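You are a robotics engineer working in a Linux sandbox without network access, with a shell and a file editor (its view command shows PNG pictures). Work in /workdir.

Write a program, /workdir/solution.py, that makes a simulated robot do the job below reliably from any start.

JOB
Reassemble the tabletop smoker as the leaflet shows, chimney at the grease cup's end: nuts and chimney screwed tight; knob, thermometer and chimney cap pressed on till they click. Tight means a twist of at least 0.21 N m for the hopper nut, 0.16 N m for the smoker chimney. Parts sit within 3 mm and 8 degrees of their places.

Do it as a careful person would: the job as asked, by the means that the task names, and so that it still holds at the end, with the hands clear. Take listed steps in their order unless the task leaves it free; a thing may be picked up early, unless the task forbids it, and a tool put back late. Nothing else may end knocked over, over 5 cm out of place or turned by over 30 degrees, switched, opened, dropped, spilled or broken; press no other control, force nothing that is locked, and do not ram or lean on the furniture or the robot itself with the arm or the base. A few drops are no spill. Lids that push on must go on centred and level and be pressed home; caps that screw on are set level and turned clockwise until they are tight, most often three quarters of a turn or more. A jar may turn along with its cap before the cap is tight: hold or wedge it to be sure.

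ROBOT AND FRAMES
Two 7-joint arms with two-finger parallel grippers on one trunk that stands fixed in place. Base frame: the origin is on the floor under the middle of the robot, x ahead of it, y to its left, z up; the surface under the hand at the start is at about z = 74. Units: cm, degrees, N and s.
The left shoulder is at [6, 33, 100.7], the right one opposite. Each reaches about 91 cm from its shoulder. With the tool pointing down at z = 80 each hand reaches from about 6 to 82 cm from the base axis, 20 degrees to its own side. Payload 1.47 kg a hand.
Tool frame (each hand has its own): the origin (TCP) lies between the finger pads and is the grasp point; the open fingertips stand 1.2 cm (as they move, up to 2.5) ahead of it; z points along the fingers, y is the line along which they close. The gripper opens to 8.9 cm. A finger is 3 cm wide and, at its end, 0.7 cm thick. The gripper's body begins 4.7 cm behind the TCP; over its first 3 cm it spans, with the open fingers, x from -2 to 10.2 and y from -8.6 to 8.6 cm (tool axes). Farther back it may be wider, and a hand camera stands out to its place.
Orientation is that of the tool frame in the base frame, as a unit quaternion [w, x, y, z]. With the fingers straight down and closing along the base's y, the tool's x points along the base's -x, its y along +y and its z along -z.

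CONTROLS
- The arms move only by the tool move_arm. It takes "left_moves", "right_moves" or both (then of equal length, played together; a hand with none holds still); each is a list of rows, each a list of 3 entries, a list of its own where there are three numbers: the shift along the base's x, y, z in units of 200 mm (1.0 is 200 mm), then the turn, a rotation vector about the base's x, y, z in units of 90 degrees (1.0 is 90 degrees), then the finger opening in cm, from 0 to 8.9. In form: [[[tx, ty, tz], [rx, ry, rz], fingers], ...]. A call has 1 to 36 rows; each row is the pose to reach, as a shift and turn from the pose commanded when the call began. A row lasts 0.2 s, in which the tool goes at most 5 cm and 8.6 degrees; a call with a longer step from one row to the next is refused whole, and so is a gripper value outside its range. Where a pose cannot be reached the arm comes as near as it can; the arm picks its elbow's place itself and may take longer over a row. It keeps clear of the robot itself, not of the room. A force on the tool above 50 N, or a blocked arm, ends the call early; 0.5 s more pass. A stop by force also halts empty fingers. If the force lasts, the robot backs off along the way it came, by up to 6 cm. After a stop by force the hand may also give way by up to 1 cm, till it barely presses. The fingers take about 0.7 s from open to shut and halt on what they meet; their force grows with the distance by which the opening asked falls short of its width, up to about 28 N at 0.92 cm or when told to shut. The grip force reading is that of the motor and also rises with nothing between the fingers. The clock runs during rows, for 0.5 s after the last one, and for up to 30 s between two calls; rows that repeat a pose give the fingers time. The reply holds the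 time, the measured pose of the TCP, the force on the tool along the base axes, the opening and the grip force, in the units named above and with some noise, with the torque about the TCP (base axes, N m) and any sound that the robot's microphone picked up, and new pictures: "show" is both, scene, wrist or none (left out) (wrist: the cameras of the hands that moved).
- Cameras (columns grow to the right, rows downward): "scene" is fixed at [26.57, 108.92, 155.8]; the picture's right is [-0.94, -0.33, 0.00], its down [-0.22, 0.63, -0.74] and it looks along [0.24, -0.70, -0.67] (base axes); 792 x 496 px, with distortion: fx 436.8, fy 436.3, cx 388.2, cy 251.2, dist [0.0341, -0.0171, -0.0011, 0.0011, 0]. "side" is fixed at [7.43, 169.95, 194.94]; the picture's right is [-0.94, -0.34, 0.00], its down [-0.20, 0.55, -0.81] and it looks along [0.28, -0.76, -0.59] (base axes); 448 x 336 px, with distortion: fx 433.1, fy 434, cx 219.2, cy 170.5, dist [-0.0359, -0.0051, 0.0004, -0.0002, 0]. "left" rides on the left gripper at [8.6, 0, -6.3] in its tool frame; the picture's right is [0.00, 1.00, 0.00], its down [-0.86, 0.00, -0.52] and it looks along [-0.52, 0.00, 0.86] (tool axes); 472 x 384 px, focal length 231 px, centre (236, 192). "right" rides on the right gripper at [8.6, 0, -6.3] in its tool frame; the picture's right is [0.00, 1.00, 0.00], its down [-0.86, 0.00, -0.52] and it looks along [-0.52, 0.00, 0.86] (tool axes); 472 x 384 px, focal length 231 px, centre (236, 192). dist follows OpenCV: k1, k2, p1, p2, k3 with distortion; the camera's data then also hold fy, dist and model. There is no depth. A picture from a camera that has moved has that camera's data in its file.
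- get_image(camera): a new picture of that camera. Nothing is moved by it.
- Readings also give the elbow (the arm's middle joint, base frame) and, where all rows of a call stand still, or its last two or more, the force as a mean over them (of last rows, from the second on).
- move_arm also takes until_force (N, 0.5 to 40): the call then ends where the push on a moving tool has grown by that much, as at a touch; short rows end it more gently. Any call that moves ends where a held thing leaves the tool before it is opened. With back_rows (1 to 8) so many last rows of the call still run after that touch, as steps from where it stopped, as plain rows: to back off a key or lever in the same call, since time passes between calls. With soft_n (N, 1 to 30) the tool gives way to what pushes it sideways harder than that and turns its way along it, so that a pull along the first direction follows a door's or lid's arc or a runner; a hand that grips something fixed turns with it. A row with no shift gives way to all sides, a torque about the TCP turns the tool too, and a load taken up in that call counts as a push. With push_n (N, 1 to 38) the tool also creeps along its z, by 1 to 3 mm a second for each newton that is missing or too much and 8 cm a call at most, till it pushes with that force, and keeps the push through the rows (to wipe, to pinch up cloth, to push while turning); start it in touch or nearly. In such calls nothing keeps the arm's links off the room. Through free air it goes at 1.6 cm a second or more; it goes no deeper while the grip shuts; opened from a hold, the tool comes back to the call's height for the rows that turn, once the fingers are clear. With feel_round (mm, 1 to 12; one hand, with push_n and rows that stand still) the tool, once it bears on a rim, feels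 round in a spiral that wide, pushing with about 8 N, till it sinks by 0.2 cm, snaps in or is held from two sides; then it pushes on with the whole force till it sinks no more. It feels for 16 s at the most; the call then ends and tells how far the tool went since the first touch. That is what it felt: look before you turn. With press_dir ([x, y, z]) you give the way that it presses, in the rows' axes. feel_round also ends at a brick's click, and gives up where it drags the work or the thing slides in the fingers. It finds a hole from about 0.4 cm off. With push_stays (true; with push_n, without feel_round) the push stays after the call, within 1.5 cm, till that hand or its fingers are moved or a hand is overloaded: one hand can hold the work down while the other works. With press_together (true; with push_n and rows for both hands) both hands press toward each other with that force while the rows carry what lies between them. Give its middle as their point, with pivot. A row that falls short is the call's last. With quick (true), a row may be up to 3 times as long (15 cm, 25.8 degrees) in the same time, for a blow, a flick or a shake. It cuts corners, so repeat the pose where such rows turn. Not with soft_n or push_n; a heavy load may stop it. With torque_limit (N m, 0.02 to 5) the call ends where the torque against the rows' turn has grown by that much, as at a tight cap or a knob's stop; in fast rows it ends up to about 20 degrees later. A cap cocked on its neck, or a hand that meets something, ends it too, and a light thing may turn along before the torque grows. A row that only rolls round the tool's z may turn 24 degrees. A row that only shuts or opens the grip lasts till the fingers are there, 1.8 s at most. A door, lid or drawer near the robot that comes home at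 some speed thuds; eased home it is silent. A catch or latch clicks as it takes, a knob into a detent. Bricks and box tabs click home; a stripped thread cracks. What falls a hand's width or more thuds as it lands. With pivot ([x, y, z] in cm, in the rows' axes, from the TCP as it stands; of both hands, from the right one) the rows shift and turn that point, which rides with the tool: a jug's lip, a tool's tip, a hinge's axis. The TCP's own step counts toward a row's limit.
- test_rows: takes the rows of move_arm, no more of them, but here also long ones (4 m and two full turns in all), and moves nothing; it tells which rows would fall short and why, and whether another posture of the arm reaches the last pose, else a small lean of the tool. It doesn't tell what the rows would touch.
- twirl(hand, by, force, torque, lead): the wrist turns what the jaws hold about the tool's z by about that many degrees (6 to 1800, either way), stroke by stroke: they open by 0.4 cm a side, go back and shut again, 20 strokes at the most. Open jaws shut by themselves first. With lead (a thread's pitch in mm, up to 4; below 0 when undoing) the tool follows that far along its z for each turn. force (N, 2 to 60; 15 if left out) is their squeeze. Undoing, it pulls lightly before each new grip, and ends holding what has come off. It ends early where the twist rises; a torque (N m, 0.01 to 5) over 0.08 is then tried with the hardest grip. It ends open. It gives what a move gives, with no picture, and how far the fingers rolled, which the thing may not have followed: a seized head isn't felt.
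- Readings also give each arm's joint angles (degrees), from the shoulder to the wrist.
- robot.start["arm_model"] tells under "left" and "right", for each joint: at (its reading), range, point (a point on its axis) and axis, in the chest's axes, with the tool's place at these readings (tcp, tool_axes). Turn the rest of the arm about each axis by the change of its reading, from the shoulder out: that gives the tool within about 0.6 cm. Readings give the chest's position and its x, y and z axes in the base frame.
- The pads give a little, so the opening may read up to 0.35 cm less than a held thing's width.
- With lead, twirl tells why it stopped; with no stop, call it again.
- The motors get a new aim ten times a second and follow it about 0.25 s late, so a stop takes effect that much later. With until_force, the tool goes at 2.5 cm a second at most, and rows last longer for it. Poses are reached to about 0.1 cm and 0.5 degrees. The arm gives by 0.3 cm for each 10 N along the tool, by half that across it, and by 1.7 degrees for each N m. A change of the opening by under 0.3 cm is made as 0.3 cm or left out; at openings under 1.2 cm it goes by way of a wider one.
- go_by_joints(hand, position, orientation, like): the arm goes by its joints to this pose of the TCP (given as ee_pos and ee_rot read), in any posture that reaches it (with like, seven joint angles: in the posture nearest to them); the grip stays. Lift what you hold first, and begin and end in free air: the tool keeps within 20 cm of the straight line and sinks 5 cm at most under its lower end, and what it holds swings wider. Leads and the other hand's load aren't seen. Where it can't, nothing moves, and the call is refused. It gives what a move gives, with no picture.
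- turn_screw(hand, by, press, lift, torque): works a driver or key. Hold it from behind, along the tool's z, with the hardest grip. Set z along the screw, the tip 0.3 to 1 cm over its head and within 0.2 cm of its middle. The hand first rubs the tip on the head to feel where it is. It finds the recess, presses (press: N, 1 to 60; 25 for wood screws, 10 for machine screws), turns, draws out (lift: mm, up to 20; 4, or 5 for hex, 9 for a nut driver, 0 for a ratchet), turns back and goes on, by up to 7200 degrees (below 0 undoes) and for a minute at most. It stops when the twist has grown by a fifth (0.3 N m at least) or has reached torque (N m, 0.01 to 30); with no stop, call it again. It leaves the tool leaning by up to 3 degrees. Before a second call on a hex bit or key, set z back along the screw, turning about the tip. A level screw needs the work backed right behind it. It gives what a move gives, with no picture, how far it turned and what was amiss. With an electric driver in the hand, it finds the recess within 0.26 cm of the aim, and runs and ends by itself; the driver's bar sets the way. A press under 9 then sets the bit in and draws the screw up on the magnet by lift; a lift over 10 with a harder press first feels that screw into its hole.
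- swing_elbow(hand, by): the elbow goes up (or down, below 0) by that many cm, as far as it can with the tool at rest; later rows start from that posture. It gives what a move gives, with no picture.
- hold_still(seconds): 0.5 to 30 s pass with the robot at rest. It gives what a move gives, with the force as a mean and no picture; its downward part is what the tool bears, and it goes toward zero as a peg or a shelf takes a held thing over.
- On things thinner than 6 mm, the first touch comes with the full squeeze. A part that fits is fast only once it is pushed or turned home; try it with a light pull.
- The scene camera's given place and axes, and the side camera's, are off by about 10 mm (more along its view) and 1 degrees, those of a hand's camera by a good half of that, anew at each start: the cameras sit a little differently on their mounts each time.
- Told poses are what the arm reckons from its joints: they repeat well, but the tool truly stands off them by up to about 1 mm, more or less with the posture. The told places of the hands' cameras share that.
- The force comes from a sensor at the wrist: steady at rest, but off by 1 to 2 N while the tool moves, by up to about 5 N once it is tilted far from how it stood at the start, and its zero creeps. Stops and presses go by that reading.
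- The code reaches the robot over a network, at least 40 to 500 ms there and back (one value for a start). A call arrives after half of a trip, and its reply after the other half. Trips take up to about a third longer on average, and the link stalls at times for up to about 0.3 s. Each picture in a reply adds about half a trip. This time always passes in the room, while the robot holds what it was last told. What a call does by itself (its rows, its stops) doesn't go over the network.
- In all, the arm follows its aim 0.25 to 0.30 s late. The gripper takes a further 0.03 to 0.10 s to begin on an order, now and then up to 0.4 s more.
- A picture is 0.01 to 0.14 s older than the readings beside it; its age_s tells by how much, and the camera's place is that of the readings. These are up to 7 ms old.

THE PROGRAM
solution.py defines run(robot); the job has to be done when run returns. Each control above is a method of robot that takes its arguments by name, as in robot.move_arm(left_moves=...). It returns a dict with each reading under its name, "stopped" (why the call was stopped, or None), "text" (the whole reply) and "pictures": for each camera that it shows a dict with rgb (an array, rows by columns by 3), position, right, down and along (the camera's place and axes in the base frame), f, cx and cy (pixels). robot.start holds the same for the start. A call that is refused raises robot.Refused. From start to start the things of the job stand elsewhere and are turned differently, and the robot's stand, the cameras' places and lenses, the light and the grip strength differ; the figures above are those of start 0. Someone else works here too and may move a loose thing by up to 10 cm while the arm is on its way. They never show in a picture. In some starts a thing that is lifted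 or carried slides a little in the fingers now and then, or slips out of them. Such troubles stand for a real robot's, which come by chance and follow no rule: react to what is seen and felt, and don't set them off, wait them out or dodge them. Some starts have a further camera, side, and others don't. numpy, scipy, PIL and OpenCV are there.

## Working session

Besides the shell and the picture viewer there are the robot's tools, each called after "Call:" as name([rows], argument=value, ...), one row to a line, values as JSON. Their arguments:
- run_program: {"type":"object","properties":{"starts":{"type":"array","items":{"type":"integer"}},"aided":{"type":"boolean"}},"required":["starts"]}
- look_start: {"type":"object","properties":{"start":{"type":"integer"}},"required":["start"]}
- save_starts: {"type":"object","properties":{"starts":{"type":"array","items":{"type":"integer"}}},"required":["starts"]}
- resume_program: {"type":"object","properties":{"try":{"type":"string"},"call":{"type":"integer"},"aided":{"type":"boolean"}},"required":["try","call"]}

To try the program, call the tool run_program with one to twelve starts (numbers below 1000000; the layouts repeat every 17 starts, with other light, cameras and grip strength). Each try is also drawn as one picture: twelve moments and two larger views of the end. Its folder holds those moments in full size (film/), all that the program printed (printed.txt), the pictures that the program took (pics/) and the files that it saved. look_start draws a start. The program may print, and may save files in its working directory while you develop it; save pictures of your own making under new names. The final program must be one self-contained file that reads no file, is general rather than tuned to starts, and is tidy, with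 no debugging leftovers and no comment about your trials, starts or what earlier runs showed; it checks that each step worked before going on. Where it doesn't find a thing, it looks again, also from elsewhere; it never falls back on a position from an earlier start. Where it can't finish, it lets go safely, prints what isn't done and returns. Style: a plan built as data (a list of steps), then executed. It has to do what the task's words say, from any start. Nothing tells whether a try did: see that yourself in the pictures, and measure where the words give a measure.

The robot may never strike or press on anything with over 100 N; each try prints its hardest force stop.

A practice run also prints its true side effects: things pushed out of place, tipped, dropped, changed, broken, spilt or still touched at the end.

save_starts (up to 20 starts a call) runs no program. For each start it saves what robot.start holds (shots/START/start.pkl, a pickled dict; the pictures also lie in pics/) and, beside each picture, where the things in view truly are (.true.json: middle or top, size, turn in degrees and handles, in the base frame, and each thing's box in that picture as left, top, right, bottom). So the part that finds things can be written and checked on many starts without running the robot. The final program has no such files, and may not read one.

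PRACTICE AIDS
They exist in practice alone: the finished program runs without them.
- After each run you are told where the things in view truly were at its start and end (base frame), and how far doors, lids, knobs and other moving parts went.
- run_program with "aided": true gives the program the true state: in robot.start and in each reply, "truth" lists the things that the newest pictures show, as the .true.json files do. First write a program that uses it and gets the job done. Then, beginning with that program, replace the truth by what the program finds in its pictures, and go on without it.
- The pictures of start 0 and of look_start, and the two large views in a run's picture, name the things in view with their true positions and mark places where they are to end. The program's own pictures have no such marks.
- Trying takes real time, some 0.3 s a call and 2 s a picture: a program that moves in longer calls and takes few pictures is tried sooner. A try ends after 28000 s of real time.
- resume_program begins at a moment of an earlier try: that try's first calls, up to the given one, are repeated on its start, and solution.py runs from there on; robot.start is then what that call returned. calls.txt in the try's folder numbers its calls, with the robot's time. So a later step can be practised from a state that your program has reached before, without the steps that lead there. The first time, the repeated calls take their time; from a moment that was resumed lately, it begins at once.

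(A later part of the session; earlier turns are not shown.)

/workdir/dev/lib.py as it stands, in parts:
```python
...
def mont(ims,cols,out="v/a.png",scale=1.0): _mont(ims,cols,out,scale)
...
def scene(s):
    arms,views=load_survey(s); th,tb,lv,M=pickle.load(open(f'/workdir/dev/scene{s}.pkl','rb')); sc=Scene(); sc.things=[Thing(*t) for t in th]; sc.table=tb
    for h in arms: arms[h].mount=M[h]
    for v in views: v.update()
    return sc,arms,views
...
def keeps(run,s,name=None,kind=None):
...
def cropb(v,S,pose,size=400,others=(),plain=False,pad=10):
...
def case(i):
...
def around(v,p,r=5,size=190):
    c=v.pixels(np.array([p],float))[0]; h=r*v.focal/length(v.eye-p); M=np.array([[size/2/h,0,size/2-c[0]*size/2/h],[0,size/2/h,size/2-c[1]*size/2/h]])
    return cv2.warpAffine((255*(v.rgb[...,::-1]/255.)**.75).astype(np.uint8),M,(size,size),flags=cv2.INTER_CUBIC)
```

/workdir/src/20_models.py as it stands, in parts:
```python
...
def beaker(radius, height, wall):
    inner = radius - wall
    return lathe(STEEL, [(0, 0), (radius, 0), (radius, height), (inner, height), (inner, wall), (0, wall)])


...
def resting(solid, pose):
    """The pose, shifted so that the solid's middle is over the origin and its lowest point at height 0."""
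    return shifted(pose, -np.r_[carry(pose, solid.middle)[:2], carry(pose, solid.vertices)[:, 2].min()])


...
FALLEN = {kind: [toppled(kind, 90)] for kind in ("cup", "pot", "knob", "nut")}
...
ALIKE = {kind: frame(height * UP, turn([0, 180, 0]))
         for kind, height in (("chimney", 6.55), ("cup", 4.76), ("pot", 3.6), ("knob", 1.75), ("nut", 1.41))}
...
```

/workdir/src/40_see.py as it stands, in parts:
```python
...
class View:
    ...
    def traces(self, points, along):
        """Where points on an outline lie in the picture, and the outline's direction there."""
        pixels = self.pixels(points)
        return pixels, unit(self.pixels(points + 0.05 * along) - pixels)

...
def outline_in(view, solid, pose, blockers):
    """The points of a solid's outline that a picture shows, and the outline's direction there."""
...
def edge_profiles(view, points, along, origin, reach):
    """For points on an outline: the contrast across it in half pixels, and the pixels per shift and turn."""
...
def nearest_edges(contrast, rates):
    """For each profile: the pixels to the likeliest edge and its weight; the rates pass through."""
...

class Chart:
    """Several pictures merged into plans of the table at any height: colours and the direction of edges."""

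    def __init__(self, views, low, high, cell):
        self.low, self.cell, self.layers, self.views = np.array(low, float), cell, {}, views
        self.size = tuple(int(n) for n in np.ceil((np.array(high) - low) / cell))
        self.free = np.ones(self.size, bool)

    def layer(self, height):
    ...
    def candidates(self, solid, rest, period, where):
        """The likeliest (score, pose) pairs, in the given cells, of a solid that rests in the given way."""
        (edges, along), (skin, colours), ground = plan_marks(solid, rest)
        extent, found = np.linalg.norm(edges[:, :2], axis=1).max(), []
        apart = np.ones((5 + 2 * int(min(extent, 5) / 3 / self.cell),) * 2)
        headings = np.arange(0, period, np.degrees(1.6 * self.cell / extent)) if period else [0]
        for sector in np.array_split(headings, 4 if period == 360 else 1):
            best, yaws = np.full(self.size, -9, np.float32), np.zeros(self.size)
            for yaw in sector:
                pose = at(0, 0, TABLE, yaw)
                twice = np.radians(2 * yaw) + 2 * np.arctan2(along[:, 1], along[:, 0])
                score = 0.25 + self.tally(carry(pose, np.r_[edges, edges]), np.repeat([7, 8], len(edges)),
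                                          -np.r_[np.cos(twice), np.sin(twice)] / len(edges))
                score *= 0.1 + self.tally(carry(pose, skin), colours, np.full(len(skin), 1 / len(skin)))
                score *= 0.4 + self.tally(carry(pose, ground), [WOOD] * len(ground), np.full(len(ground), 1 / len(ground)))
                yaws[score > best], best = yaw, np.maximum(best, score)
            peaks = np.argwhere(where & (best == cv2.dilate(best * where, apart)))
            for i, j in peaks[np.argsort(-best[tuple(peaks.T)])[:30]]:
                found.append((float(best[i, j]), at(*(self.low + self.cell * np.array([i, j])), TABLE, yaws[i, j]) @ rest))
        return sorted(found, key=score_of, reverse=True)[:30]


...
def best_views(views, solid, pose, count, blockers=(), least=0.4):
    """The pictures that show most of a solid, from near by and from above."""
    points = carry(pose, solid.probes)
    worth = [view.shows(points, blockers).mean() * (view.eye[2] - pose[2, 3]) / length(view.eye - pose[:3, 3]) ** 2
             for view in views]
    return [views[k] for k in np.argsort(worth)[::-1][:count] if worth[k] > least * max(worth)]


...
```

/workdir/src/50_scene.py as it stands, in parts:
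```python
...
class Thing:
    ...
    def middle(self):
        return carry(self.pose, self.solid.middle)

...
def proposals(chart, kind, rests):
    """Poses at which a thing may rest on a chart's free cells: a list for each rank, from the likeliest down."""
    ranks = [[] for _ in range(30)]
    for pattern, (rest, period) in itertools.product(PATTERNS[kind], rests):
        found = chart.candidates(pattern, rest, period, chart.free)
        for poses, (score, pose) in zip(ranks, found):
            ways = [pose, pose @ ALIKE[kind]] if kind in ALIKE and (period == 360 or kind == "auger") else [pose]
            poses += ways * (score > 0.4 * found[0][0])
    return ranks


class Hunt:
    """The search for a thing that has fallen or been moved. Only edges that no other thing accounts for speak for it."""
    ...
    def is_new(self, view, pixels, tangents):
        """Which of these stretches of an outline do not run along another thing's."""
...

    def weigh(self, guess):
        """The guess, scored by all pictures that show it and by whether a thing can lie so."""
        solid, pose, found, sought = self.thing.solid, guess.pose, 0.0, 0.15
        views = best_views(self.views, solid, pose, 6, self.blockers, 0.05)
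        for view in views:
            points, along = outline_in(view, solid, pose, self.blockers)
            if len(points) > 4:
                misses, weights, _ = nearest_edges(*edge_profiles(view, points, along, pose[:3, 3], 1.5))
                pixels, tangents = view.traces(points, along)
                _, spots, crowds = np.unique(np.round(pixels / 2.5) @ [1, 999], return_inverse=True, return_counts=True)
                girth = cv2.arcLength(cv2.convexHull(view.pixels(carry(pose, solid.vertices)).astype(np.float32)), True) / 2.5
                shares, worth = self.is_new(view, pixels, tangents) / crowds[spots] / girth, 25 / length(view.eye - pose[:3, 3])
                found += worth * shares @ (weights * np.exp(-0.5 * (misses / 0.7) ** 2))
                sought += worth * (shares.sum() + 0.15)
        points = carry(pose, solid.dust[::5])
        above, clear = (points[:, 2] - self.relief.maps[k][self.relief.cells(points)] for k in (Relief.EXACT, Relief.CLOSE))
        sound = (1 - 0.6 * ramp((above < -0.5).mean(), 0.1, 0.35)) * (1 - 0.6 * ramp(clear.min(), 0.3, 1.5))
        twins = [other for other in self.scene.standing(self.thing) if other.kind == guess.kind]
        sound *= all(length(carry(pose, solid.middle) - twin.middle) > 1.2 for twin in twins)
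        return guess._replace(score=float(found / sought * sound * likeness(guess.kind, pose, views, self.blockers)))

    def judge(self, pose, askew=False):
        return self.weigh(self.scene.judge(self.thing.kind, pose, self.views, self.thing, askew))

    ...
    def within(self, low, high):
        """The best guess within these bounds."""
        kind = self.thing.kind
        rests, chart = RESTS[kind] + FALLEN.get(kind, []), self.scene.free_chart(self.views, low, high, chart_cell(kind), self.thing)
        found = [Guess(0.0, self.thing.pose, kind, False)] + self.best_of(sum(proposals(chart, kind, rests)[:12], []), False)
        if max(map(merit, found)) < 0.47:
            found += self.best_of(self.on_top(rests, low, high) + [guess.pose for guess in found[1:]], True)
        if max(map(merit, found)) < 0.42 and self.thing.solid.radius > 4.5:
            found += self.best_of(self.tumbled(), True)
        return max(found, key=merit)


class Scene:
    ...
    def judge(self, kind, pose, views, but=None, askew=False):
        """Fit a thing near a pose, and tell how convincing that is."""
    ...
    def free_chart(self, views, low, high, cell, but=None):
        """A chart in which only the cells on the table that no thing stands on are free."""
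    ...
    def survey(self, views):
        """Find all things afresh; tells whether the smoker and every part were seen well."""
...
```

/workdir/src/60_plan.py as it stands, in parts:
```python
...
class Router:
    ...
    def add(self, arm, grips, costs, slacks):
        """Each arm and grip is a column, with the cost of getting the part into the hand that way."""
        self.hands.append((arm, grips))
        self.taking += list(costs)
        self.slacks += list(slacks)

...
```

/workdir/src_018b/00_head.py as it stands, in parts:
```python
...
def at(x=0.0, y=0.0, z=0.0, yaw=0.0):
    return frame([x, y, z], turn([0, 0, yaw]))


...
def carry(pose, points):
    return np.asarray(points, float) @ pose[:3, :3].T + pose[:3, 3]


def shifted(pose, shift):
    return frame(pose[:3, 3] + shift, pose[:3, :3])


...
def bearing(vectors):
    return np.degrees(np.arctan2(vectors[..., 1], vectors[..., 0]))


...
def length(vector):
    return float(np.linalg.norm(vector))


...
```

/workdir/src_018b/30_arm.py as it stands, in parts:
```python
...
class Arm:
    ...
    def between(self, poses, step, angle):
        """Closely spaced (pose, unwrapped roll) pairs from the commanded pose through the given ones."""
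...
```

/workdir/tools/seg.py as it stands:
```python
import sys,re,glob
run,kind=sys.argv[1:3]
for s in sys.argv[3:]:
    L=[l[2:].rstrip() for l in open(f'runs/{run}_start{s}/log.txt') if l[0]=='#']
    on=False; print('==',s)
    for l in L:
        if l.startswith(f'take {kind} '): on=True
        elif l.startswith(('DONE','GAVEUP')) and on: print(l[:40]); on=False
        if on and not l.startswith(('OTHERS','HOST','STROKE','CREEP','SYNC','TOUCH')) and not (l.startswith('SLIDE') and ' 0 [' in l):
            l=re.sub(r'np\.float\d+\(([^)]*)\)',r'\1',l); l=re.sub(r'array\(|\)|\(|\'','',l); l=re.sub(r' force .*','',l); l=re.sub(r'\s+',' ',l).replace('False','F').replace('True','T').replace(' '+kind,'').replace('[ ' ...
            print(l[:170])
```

```bash
cd /workdir && cat /tmp/e0.txt /tmp/e1.txt | grep -v '^OK' | sort -k2 -n | grep -v 'chimney\| cap ' | cut -c1-230;  cat /tmp/e0.txt /tmp/e1.txt | grep  '^OK' | wc -l; export OMP_NUM_THREADS=1 OPENBLAS_NUM_THREADS=1; (python -m dev.det2 018 51 52 53 54 55 58 > /tmp/d0.txt 2>&1 & python -m dev.det2 018 59 61 63 64 66 67 > /tmp/d1.txt 2>&1; wait); cat /tmp/d0.txt /tmp/d1.txt | cut -c1-250
```

```text
XX  3 plate 7  [0.50 [53.  21.3 78.3] t119 a1 True] REF score 0.54 [53.  21.3 78.2] t118 True cost 27 19s ([53.1, 21.3, 78.3], -79.0, 119)
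XX  5 thermometer 17  [0.38 [61.3 10.9 94.8] t58 a1 None] [0.40 [61.3 10.9 94.9] t58 a1 None] REF score 0.52 [61.2 10.9 94.7] t59 None cost 8 48s None
XX  7 fan 17  [0.59 [39.1 -9.3 75. ] t90 a0 True] cost inf 4s ([39.1, -9.3, 75.0], 83.0, 90)
XX  10 plate 3  [0.52 [48.2 14.4 78.1] t120 a1 True] REF score 0.54 [48.1 14.4 78.3] t119 True cost 23 17s ([48.2, 14.4, 78.4], -80.0, 119)
XX  12 thermometer 7  [0.53 [56.2  4.3 94.7] t58 a1 None] REF score 0.54 [56.3  4.3 94.7] t58 None cost 4 42s None
XX  21 cup 7  [0.47 [53.4 33.8 76.2] t90 a0 True] REF score 0.42 [53.5 33.8 75.9] t88 True cost 23 24s ([53.5, 33.8, 76.2], 100.0, 90)
XX  23 grate 3  [0.59 [66.9 17.7 88.9] t14 a1 True] REF score 0.54 [66.9 17.8 88.8] t13 True cost 13 100s ([67.0, 17.7, 88.7], 80.0, 13)
XX  24 hood 17  [0.44 [94.  52.7 79.6] t0 a0 True] cost inf 15s ([94.1, 52.6, 79.5], -163.0, 0)
XX  26 fan 3  [0.59 [ 47.9 -10.7  75. ] t90 a0 True] REF score 0.56 [ 47.9 -10.8  75. ] t90 True cost 18 5s ([47.8, -10.6, 75.2], 134.0, 86)
XX  27 nut 12  [0.11 [64.8  3.6 78.7] t102 a1 False] [0.17 [ 92.  -17.9  78.4] t88 a1 False] 33s ([74.2, -10.5, 89.2], -28.0, 0)
XX  32 thermometer 7  [0.49 [48.9 38.6 75.9] t0 a0 None] REF score 0.53 [48.9 38.6 75.9] t0 None cost 3 2s None
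XX  33 fan 17  [0.40 [55.2  6.3 79.6] t38 a1 False] [0.32 [55.2  6.3 79.5] t39 a1 False] 39s ([36.0, 2.4, 76.8], 12.0, 0)
XX  39 thermometer 17  [0.35 [57.8  5.  95.1] t87 a1 None] [0.31 [40.7  3.7 75.9] t180 a0 None] 43s None
XX  40 thermometer 7  [0.49 [51.1 42.7 75.3] t57 a0 None] REF score 0.48 [51.1 42.6 75.2] t57 None cost 4 9s None
XX  44 nut 6  [0.56 [ 40.3 -30.4  74.7] t0 a0 False] REF score 0.67 [ 40.3 -30.4  74.7] t0 False cost 2 2s ([29.8, -22.3, 74.7], 133.0, 0)
XX  46 cup 17  [0.17 [44.7  9.6 88.9] t54 a1 False] [0.43 [43.1  2.8 76. ] t91 a1 True] cost 23 38s ([43.0, 2.9, 76.2], 92.0, 90)
XX  47 pot 3  [0.27 [31.7 18.9 78.8] t168 a1 False] 17s ([31.6, 19.1, 75.8], 46.0, 0)
XX  58 hood 13  [0.16 [76.1 20.5 82.9] t88 a1 False] [0.12 [73.4 21.2 91.7] t25 a1 False] 85s ([81.8, 25.2, 79.5], -102.0, 0)
XX  59 thermometer 17  [0.47 [31.8  6.2 75.3] t57 a0 None] REF score 0.51 [31.8  6.2 75.2] t57 None cost 4 9s None
XX  60 fan 13  [0.48 [31.1 -1.2 76.9] t4 a1 False] cost 2 13s ([29.1, -1.0, 75.0], 78.0, 90)
XX  66 thermometer 6  [0.52 [72.7 19.2 75.3] t57 a0 None] REF score 0.53 [72.8 19.1 75.1] t59 None cost 6 14s None
XX  68 knob 3  [0.61 [ 52.5 -36.1  74.9] t180 a0 True] REF score 0.66 [ 52.4 -36.2  74.9] t180 True cost 29 3s ([52.4, -36.2, 74.9], 172.0, 180)
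XX  75 hood 2  [0.52 [89.1 57.5 79.6] t0 a0 True] REF score 0.50 [89.1 57.4 79.6] t0 True cost 15 3s ([89.1, 57.4, 79.5], -69.0, 0)
XX  78 nut 3  [0.53 [ 28.4 -38.6  74.7] t0 a0 False] REF score 0.68 [ 28.4 -38.6  74.7] t0 False cost 12 4s ([59.2, -0.5, 89.2], 132.0, 0)
XX  80 cup 7  [0.35 [38.1 26.8 77.4] t117 a1 False] [0.31 [38.7 26.7 77.4] t98 a1 False] 46s ([37.1, 26.5, 76.2], 1.0, 90)
XX  83 hood 17  [0.07 [67.7 33.5 79.6] t0 a0 False] [0.08 [83.3 43.8 79.6] t0 a0 False] 86s ([78.9, 32.3, 78.4], -96.0, 145)
XX  91 hood 17  [0.20 [75.4 19.8 83.9] t4 a1 False] [0.14 [78.1 19.5 80.8] t14 a1 False] 93s ([79.5, 19.5, 78.4], -96.0, 145)
XX  92 thermometer 11  [0.41 [84.8  4.5 75.3] t57 a0 None] [0.45 [84.9  4.6 75. ] t57 a1 None] cost inf 34s None
XX  95 hopper 17  [0.43 [ 65.8 -19.3  86.9] t54 a1 False] [0.35 [ 65.8 -19.3  86.9] t54 a1 False] 154s ([67.0, -33.2, 79.5], 82.0, 90)
XX  96 cup 17  [0.12 [41.   5.1 76.4] t0 a0 False] [0.09 [34.6 10.  76.4] t0 a0 False] 41s ([44.0, 49.2, 76.4], -21.0, 0)
XX  97 pot 6  [0.51 [49.1 15.  75.8] t0 a0 False] REF score 0.55 [48.8 14.8 74.9] t169 False cost 22 12s ([46.8, 24.1, 75.8], 174.0, 180)
XX  98 plate 17  [0.57 [59.9  8.1 78.2] t119 a1 True] cost inf 10s ([59.9, 8.1, 78.4], 81.0, 119)
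62
51 16 37+2s True lvl 74.02 BAD [('auger', [0.5, -0.2], 0)] weak []
52 16 35+2s True lvl 74.00 BAD [('auger', [0.2, -0.4], 0)] weak []
53 16 42+2s True lvl 73.98 BAD [('auger', [-0.6, 0.0], 0)] weak [('pot', 0.4), ('cup', 0.38)]
54 16 40+2s False lvl 74.04 BAD [] weak []
55 23 35+2s True lvl 74.01 BAD [('auger', [0.1, -0.5], 0)] weak []
58 16 42+2s True lvl 73.96 BAD [] weak [('cradle', 0.34)]
59 16 34+2s True lvl 73.97 BAD [] weak []
61 16 40+2s True lvl 73.99 BAD [('auger', [0.4, 0.0], 0), ('pan', [-0.0, 0.3], 0)] weak []
63 16 37+2s True lvl 74.08 BAD [] weak []
64 16 35+2s True lvl 73.97 BAD [('auger', [0.5, -0.1], 1)] weak []
66 16 35+2s True lvl 74.04 BAD [] weak []
67 16 46+2s True lvl 73.95 BAD [('auger', [-0.0, -0.3], 0)] weak [('cradle', 0.4)]
```

```bash
cd /workdir && python tools/seg.py 018 pot 67 | cut -c1-200 | head -24; cat > dev/t3.py <<'E'
from dev.lab import *
K=keeps('018',54,'survey')[0]; sc=Scene(); LOG.notes=[]; sc.survey(K.views[:16]); print(LOG.notes[3:], [(t.kind,t.middle.round(1)) for t in K.scene.things if t.kind in('chimney','cap','thermometer')])
ims=[]
K=case(97); th=K.thing; th.lost=True
for v in K.views[:3]+sum(K.takes,[])[:3]: ims.append(around(v,np.array([49,15,76.]),6))
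K=case(80); th=K.thing; th.lost=True; S=th.solid; p=np.array(K.true[0]); H=Hunt(K.scene,th,K.views[:7])
for b in (91,-89):
    pose=at(p[0],p[1],74,b)@FALLEN['cup'][0][0]; g=H.judge(pose); print(b,g.score,carry(g.pose,S.middle))
    for v in K.views[:3]: ims.append(cv2.resize(cropb(v,S,pose,190,pad=8),(190,190)))
ch=K.scene.free_chart(K.views[:7],p[:2]-12,p[:2]+12,0.3,th)
print([(round(s,2),carry(q,S.middle)[:2].round(1).tolist(),round(bearing(q[:3,2]))) for s,q in ch.candidates(S,*FALLEN['cup'][0],ch.free)[:6]])
mont(ims,6)
E
python -m dev.t3
```

```text
== 67
take left tilt 8 cost 3.0
REFINE score 0.56 moved [-0.09 0. -0.02] at [48.48 21.92 75.72] tilt 0
gap 5.59 of 5.58
DROP row 5/11 [53.9 15.8 90.7] smoker [64.9 3.9]
TROUBLE the slipped out of the fingers
TRUTH, [49.1, 15.1, 75.8], 173.0, 180
CHECK 0.19 [-0.54 0.43 0.] [0. 0. 0.]
FIND [0.57, [49.1, 15. , 74.], 0, F, 0.0, [64.4, 4.3, 76.9], 0, F]
take left tilt 14 cost 4.6
REFINE score 0.48 moved [-0.05 0.01 -0.04] at [49.04 15.04 75.76] tilt 0
TRUTH, [46.8, 24.1, 75.8], 174.0, 180
gap 4.28 of 5.58
TROUBLE the fingers did not close on the
CHECK 0.23 [-0.49 0.58 0.] [0. 0. 0.]
FIND [0.48, [46.7, 24. , 74.], 0, F, 0.0, [64.4, 4.4, 76.9], 0, F, 0.53, [55.3, 5.9, 88.2], 88, T, 0.54, [46.7, 24.1, 73.8], 0, T, 0.39, [65.2, 3.3, 76.4], 29, T]
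take left tilt 8 cost 2.5
REFINE score 0.43 moved [0.03 0. -0.05] at [46.76 24.04 75.75] tilt 0
gap 5.52 of 5.58
SEAT short 0.41 [0.8 0.6 -0.9]
SEARCH look_again short 0.41 [0. -0.03]
SEARCH feel_round short 0.39 [-0.09 -0.01]
SEARCH touch_about short 0.50 [0.13 0.01]
SEAT short 0.37 [0.9 0.3 -1.]
[('FOUND', [('cap', 0.79), ('nut', 0.74), ('motor', 0.71), ('plate', 0.71), ('fan', 0.65), ('chimney', 0.63), ('cup', 0.6), ('thermometer', 0.58), ('pot', 0.5), ('knob', 0.48)]), ('FOUND', [('auger', 0.59)])] [('cap', array([44.8, 65.3, 75.2])), ('chimney', array([44.6, 50.8, 75.8])), ('thermometer', array([82.9,  7.1, 76. ]))]
91 0.39889820345141025 [37.13990082 26.49357257 76.21260417]
-89 0.4365580668972286 [37.14290018 26.47513523 76.21260417]
[(0.39, [37.7, 26.5], 178), (0.38, [38.0, 26.8], -173), (0.38, [37.7, 26.5], 0), (0.38, [37.7, 26.8], -4), (0.1, [40.1, 30.1], 8), (0.1, [29.9, 25.9], 17)]
```

View /workdir/v/a.png

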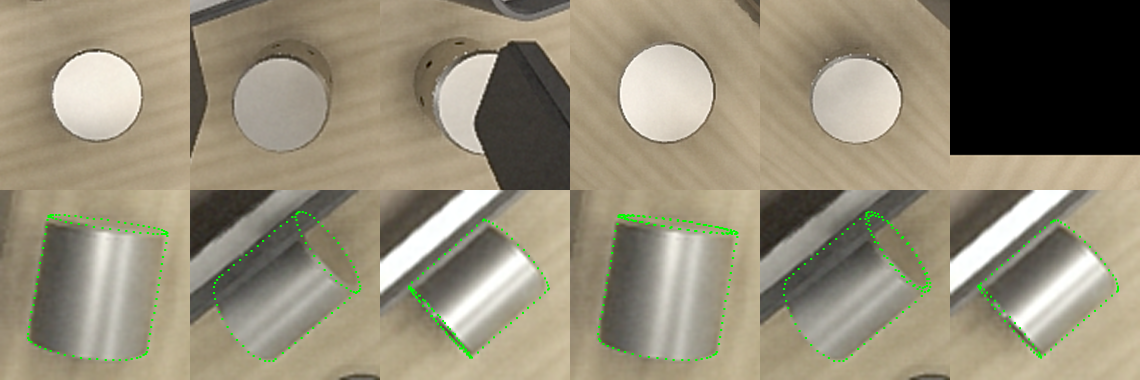

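```bash
cd /workdir && grep '^# FOUND' runs/018_start54/log.txt | cut -c1-250 | sed -n '4p;9p'; python - <<'E'
from tools.ed import *
sub('40_see.py','4 if period == 360 else 1','6 if period == 360 else 1')
sub('40_see.py','[np.argsort(-best[tuple(peaks.T)])[:30]]','[np.argsort(-best[tuple(peaks.T)])[:RANKS]]')
sub('40_see.py','reverse=True)[:30]','reverse=True)[:RANKS]')
sub('40_see.py','''class Chart:''','''RANKS = 40


class Chart:''')
sub('50_scene.py','range(30)]','range(RANKS)]')
sub('50_scene.py','rests)[:12], [])','rests)[:18], [])')
sub('20_models.py','[(0, 0), (radius, 0), (radius, height), (inner, height)','[(0, 0), (radius - 0.15, 0), (radius, 0.15), (radius, height), (inner, height)')
between('50_scene.py','    def weigh(self','        points = carry(pose, solid.dust[::5])','''    def evidence(self, pose, views):
        """How much of the thing's outline the pictures show at this pose, and how much of it they should."""
        solid, found, sought = self.thing.solid, 0.0, 0.15
        for view in views:
            points, along = outline_in(view, solid, pose, self.blockers)
            if len(points) > 4:
                misses, weights, _ = nearest_edges(*edge_profiles(view, points, along, pose[:3, 3], 1.5))
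                pixels, tangents = view.traces(points, along)
                _, spots, crowds = np.unique(np.round(pixels / 2.5) @ [1, 999], return_inverse=True, return_counts=True)
                girth = cv2.arcLength(cv2.convexHull(view.pixels(carry(pose, solid.vertices)).astype(np.float32)), True) / 2.5
                shares = self.is_new(view, pixels, tangents) / crowds[spots] / girth
                worth = 25 / length(view.eye - carry(pose, solid.middle))
                found += worth * shares @ (weights * np.exp(-0.5 * (misses / 0.7) ** 2))
                sought += worth * (shares.sum() + 0.15)
        return np.array([found, sought])

    def weigh(self, guess):
        """The guess, scored by all pictures that show it and by whether a thing can lie so."""
        solid, pose = self.thing.solid, guess.pose
        views = best_views(self.views, solid, pose, 6, self.blockers, 0.05)
        found, sought = self.evidence(pose, views)
''')
E
cat > dev/t3.py <<'E'
from dev.lab import *
R={}
def test(K,th,views,pose,tag):
    H=Hunt(K.scene,th,views); a=H.judge(pose); b=H.judge(a.pose@ALIKE[th.kind]); ea,eb=(H.evidence(g.pose,views) for g in (a,b))
    R.setdefault((th.kind,tag),[]).append((a.score-b.score,*(ea-eb)))
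for s in (51,52,53,54,55,58,59,61,63,64,66,67):
    seen=set()
    for K in keeps('018',s,'take'):
        th=K.thing
        if th.kind in('pot','cup','knob','nut') and id(th) and (th.kind not in seen): seen.add(th.kind); test(K,th,K.views,th.pose,'up')
for i,p in ((97,(49.1,15)),(68,(52.4,-36.2))):
    K=case(i); th=K.thing; th.lost=True; pose=at(*p,74)@resting(th.solid,ALIKE[th.kind])
    test(K,th,K.views[:3],pose,'inv'); test(K,th,K.takes[0],pose,'inv')
    if i==97: test(K,th,K.takes[1],shifted(pose,[-2.3,9.1,0]),'inv')
for k,v in R.items():
    v=np.array(v); print(k,'ratio',v[:,0].round(2),'\n    sum',(v[:,1]-0.2*v[:,2]).round(2),'dsought',v[:,2].mean().round(2))
E
python -m dev.t3
```

```text
# FOUND [('nut', 0.75), ('cap', 0.74), ('motor', 0.71), ('plate', 0.69), ('fan', 0.64), ('chimney', np.float64(0.64)), ('cup', 0.51), ('knob', 0.49), ('thermometer', 0.49), ('pot', 0.45)]
# FOUND [('nut', 0.75), ('cap', 0.74), ('motor', 0.71), ('plate', 0.69), ('fan', 0.64), ('chimney', np.float64(0.64)), ('cup', 0.51), ('knob', 0.49), ('thermometer', 0.49), ('pot', 0.45)]
('knob', 'up') ratio [0.19 0.17 0.1  0.17 0.26 0.18 0.17 0.17 0.23 0.21 0.16 0.25] 
    sum [1.77 1.58 0.94 1.79 2.47 1.47 1.52 1.62 2.1  1.59 1.58 2.28] dsought 1.29
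('nut', 'up') ratio [0.37 0.42 0.34 0.34 0.42 0.33 0.43 0.41 0.34 0.22 0.42] 
    sum [1.44 2.15 1.16 1.35 2.21 1.77 2.15 2.01 1.25 0.74 1.87] dsought -1.81
('cup', 'up') ratio [0.05 0.09 0.13 0.1  0.09 0.1  0.09 0.11 0.1  0.06 0.12 0.02] 
    sum [0.38 0.87 1.18 1.17 0.86 0.79 0.76 0.79 1.11 0.53 1.21 0.13] dsought 1.31
('pot', 'up') ratio [-0.    0.04  0.04  0.03 -0.   -0.03  0.04  0.03  0.07  0.02  0.08  0.05] 
    sum [1.12 1.19 0.94 1.01 1.17 0.45 1.35 1.26 1.25 0.75 1.33 1.11] dsought 2.1
('pot', 'inv') ratio [-0.03 -0.    0.01] 
    sum [-0.39 -0.33 -0.18] dsought -1.96
('knob', 'inv') ratio [0.22 0.23] 
    sum [0.91 0.9 ] dsought -0.74
```

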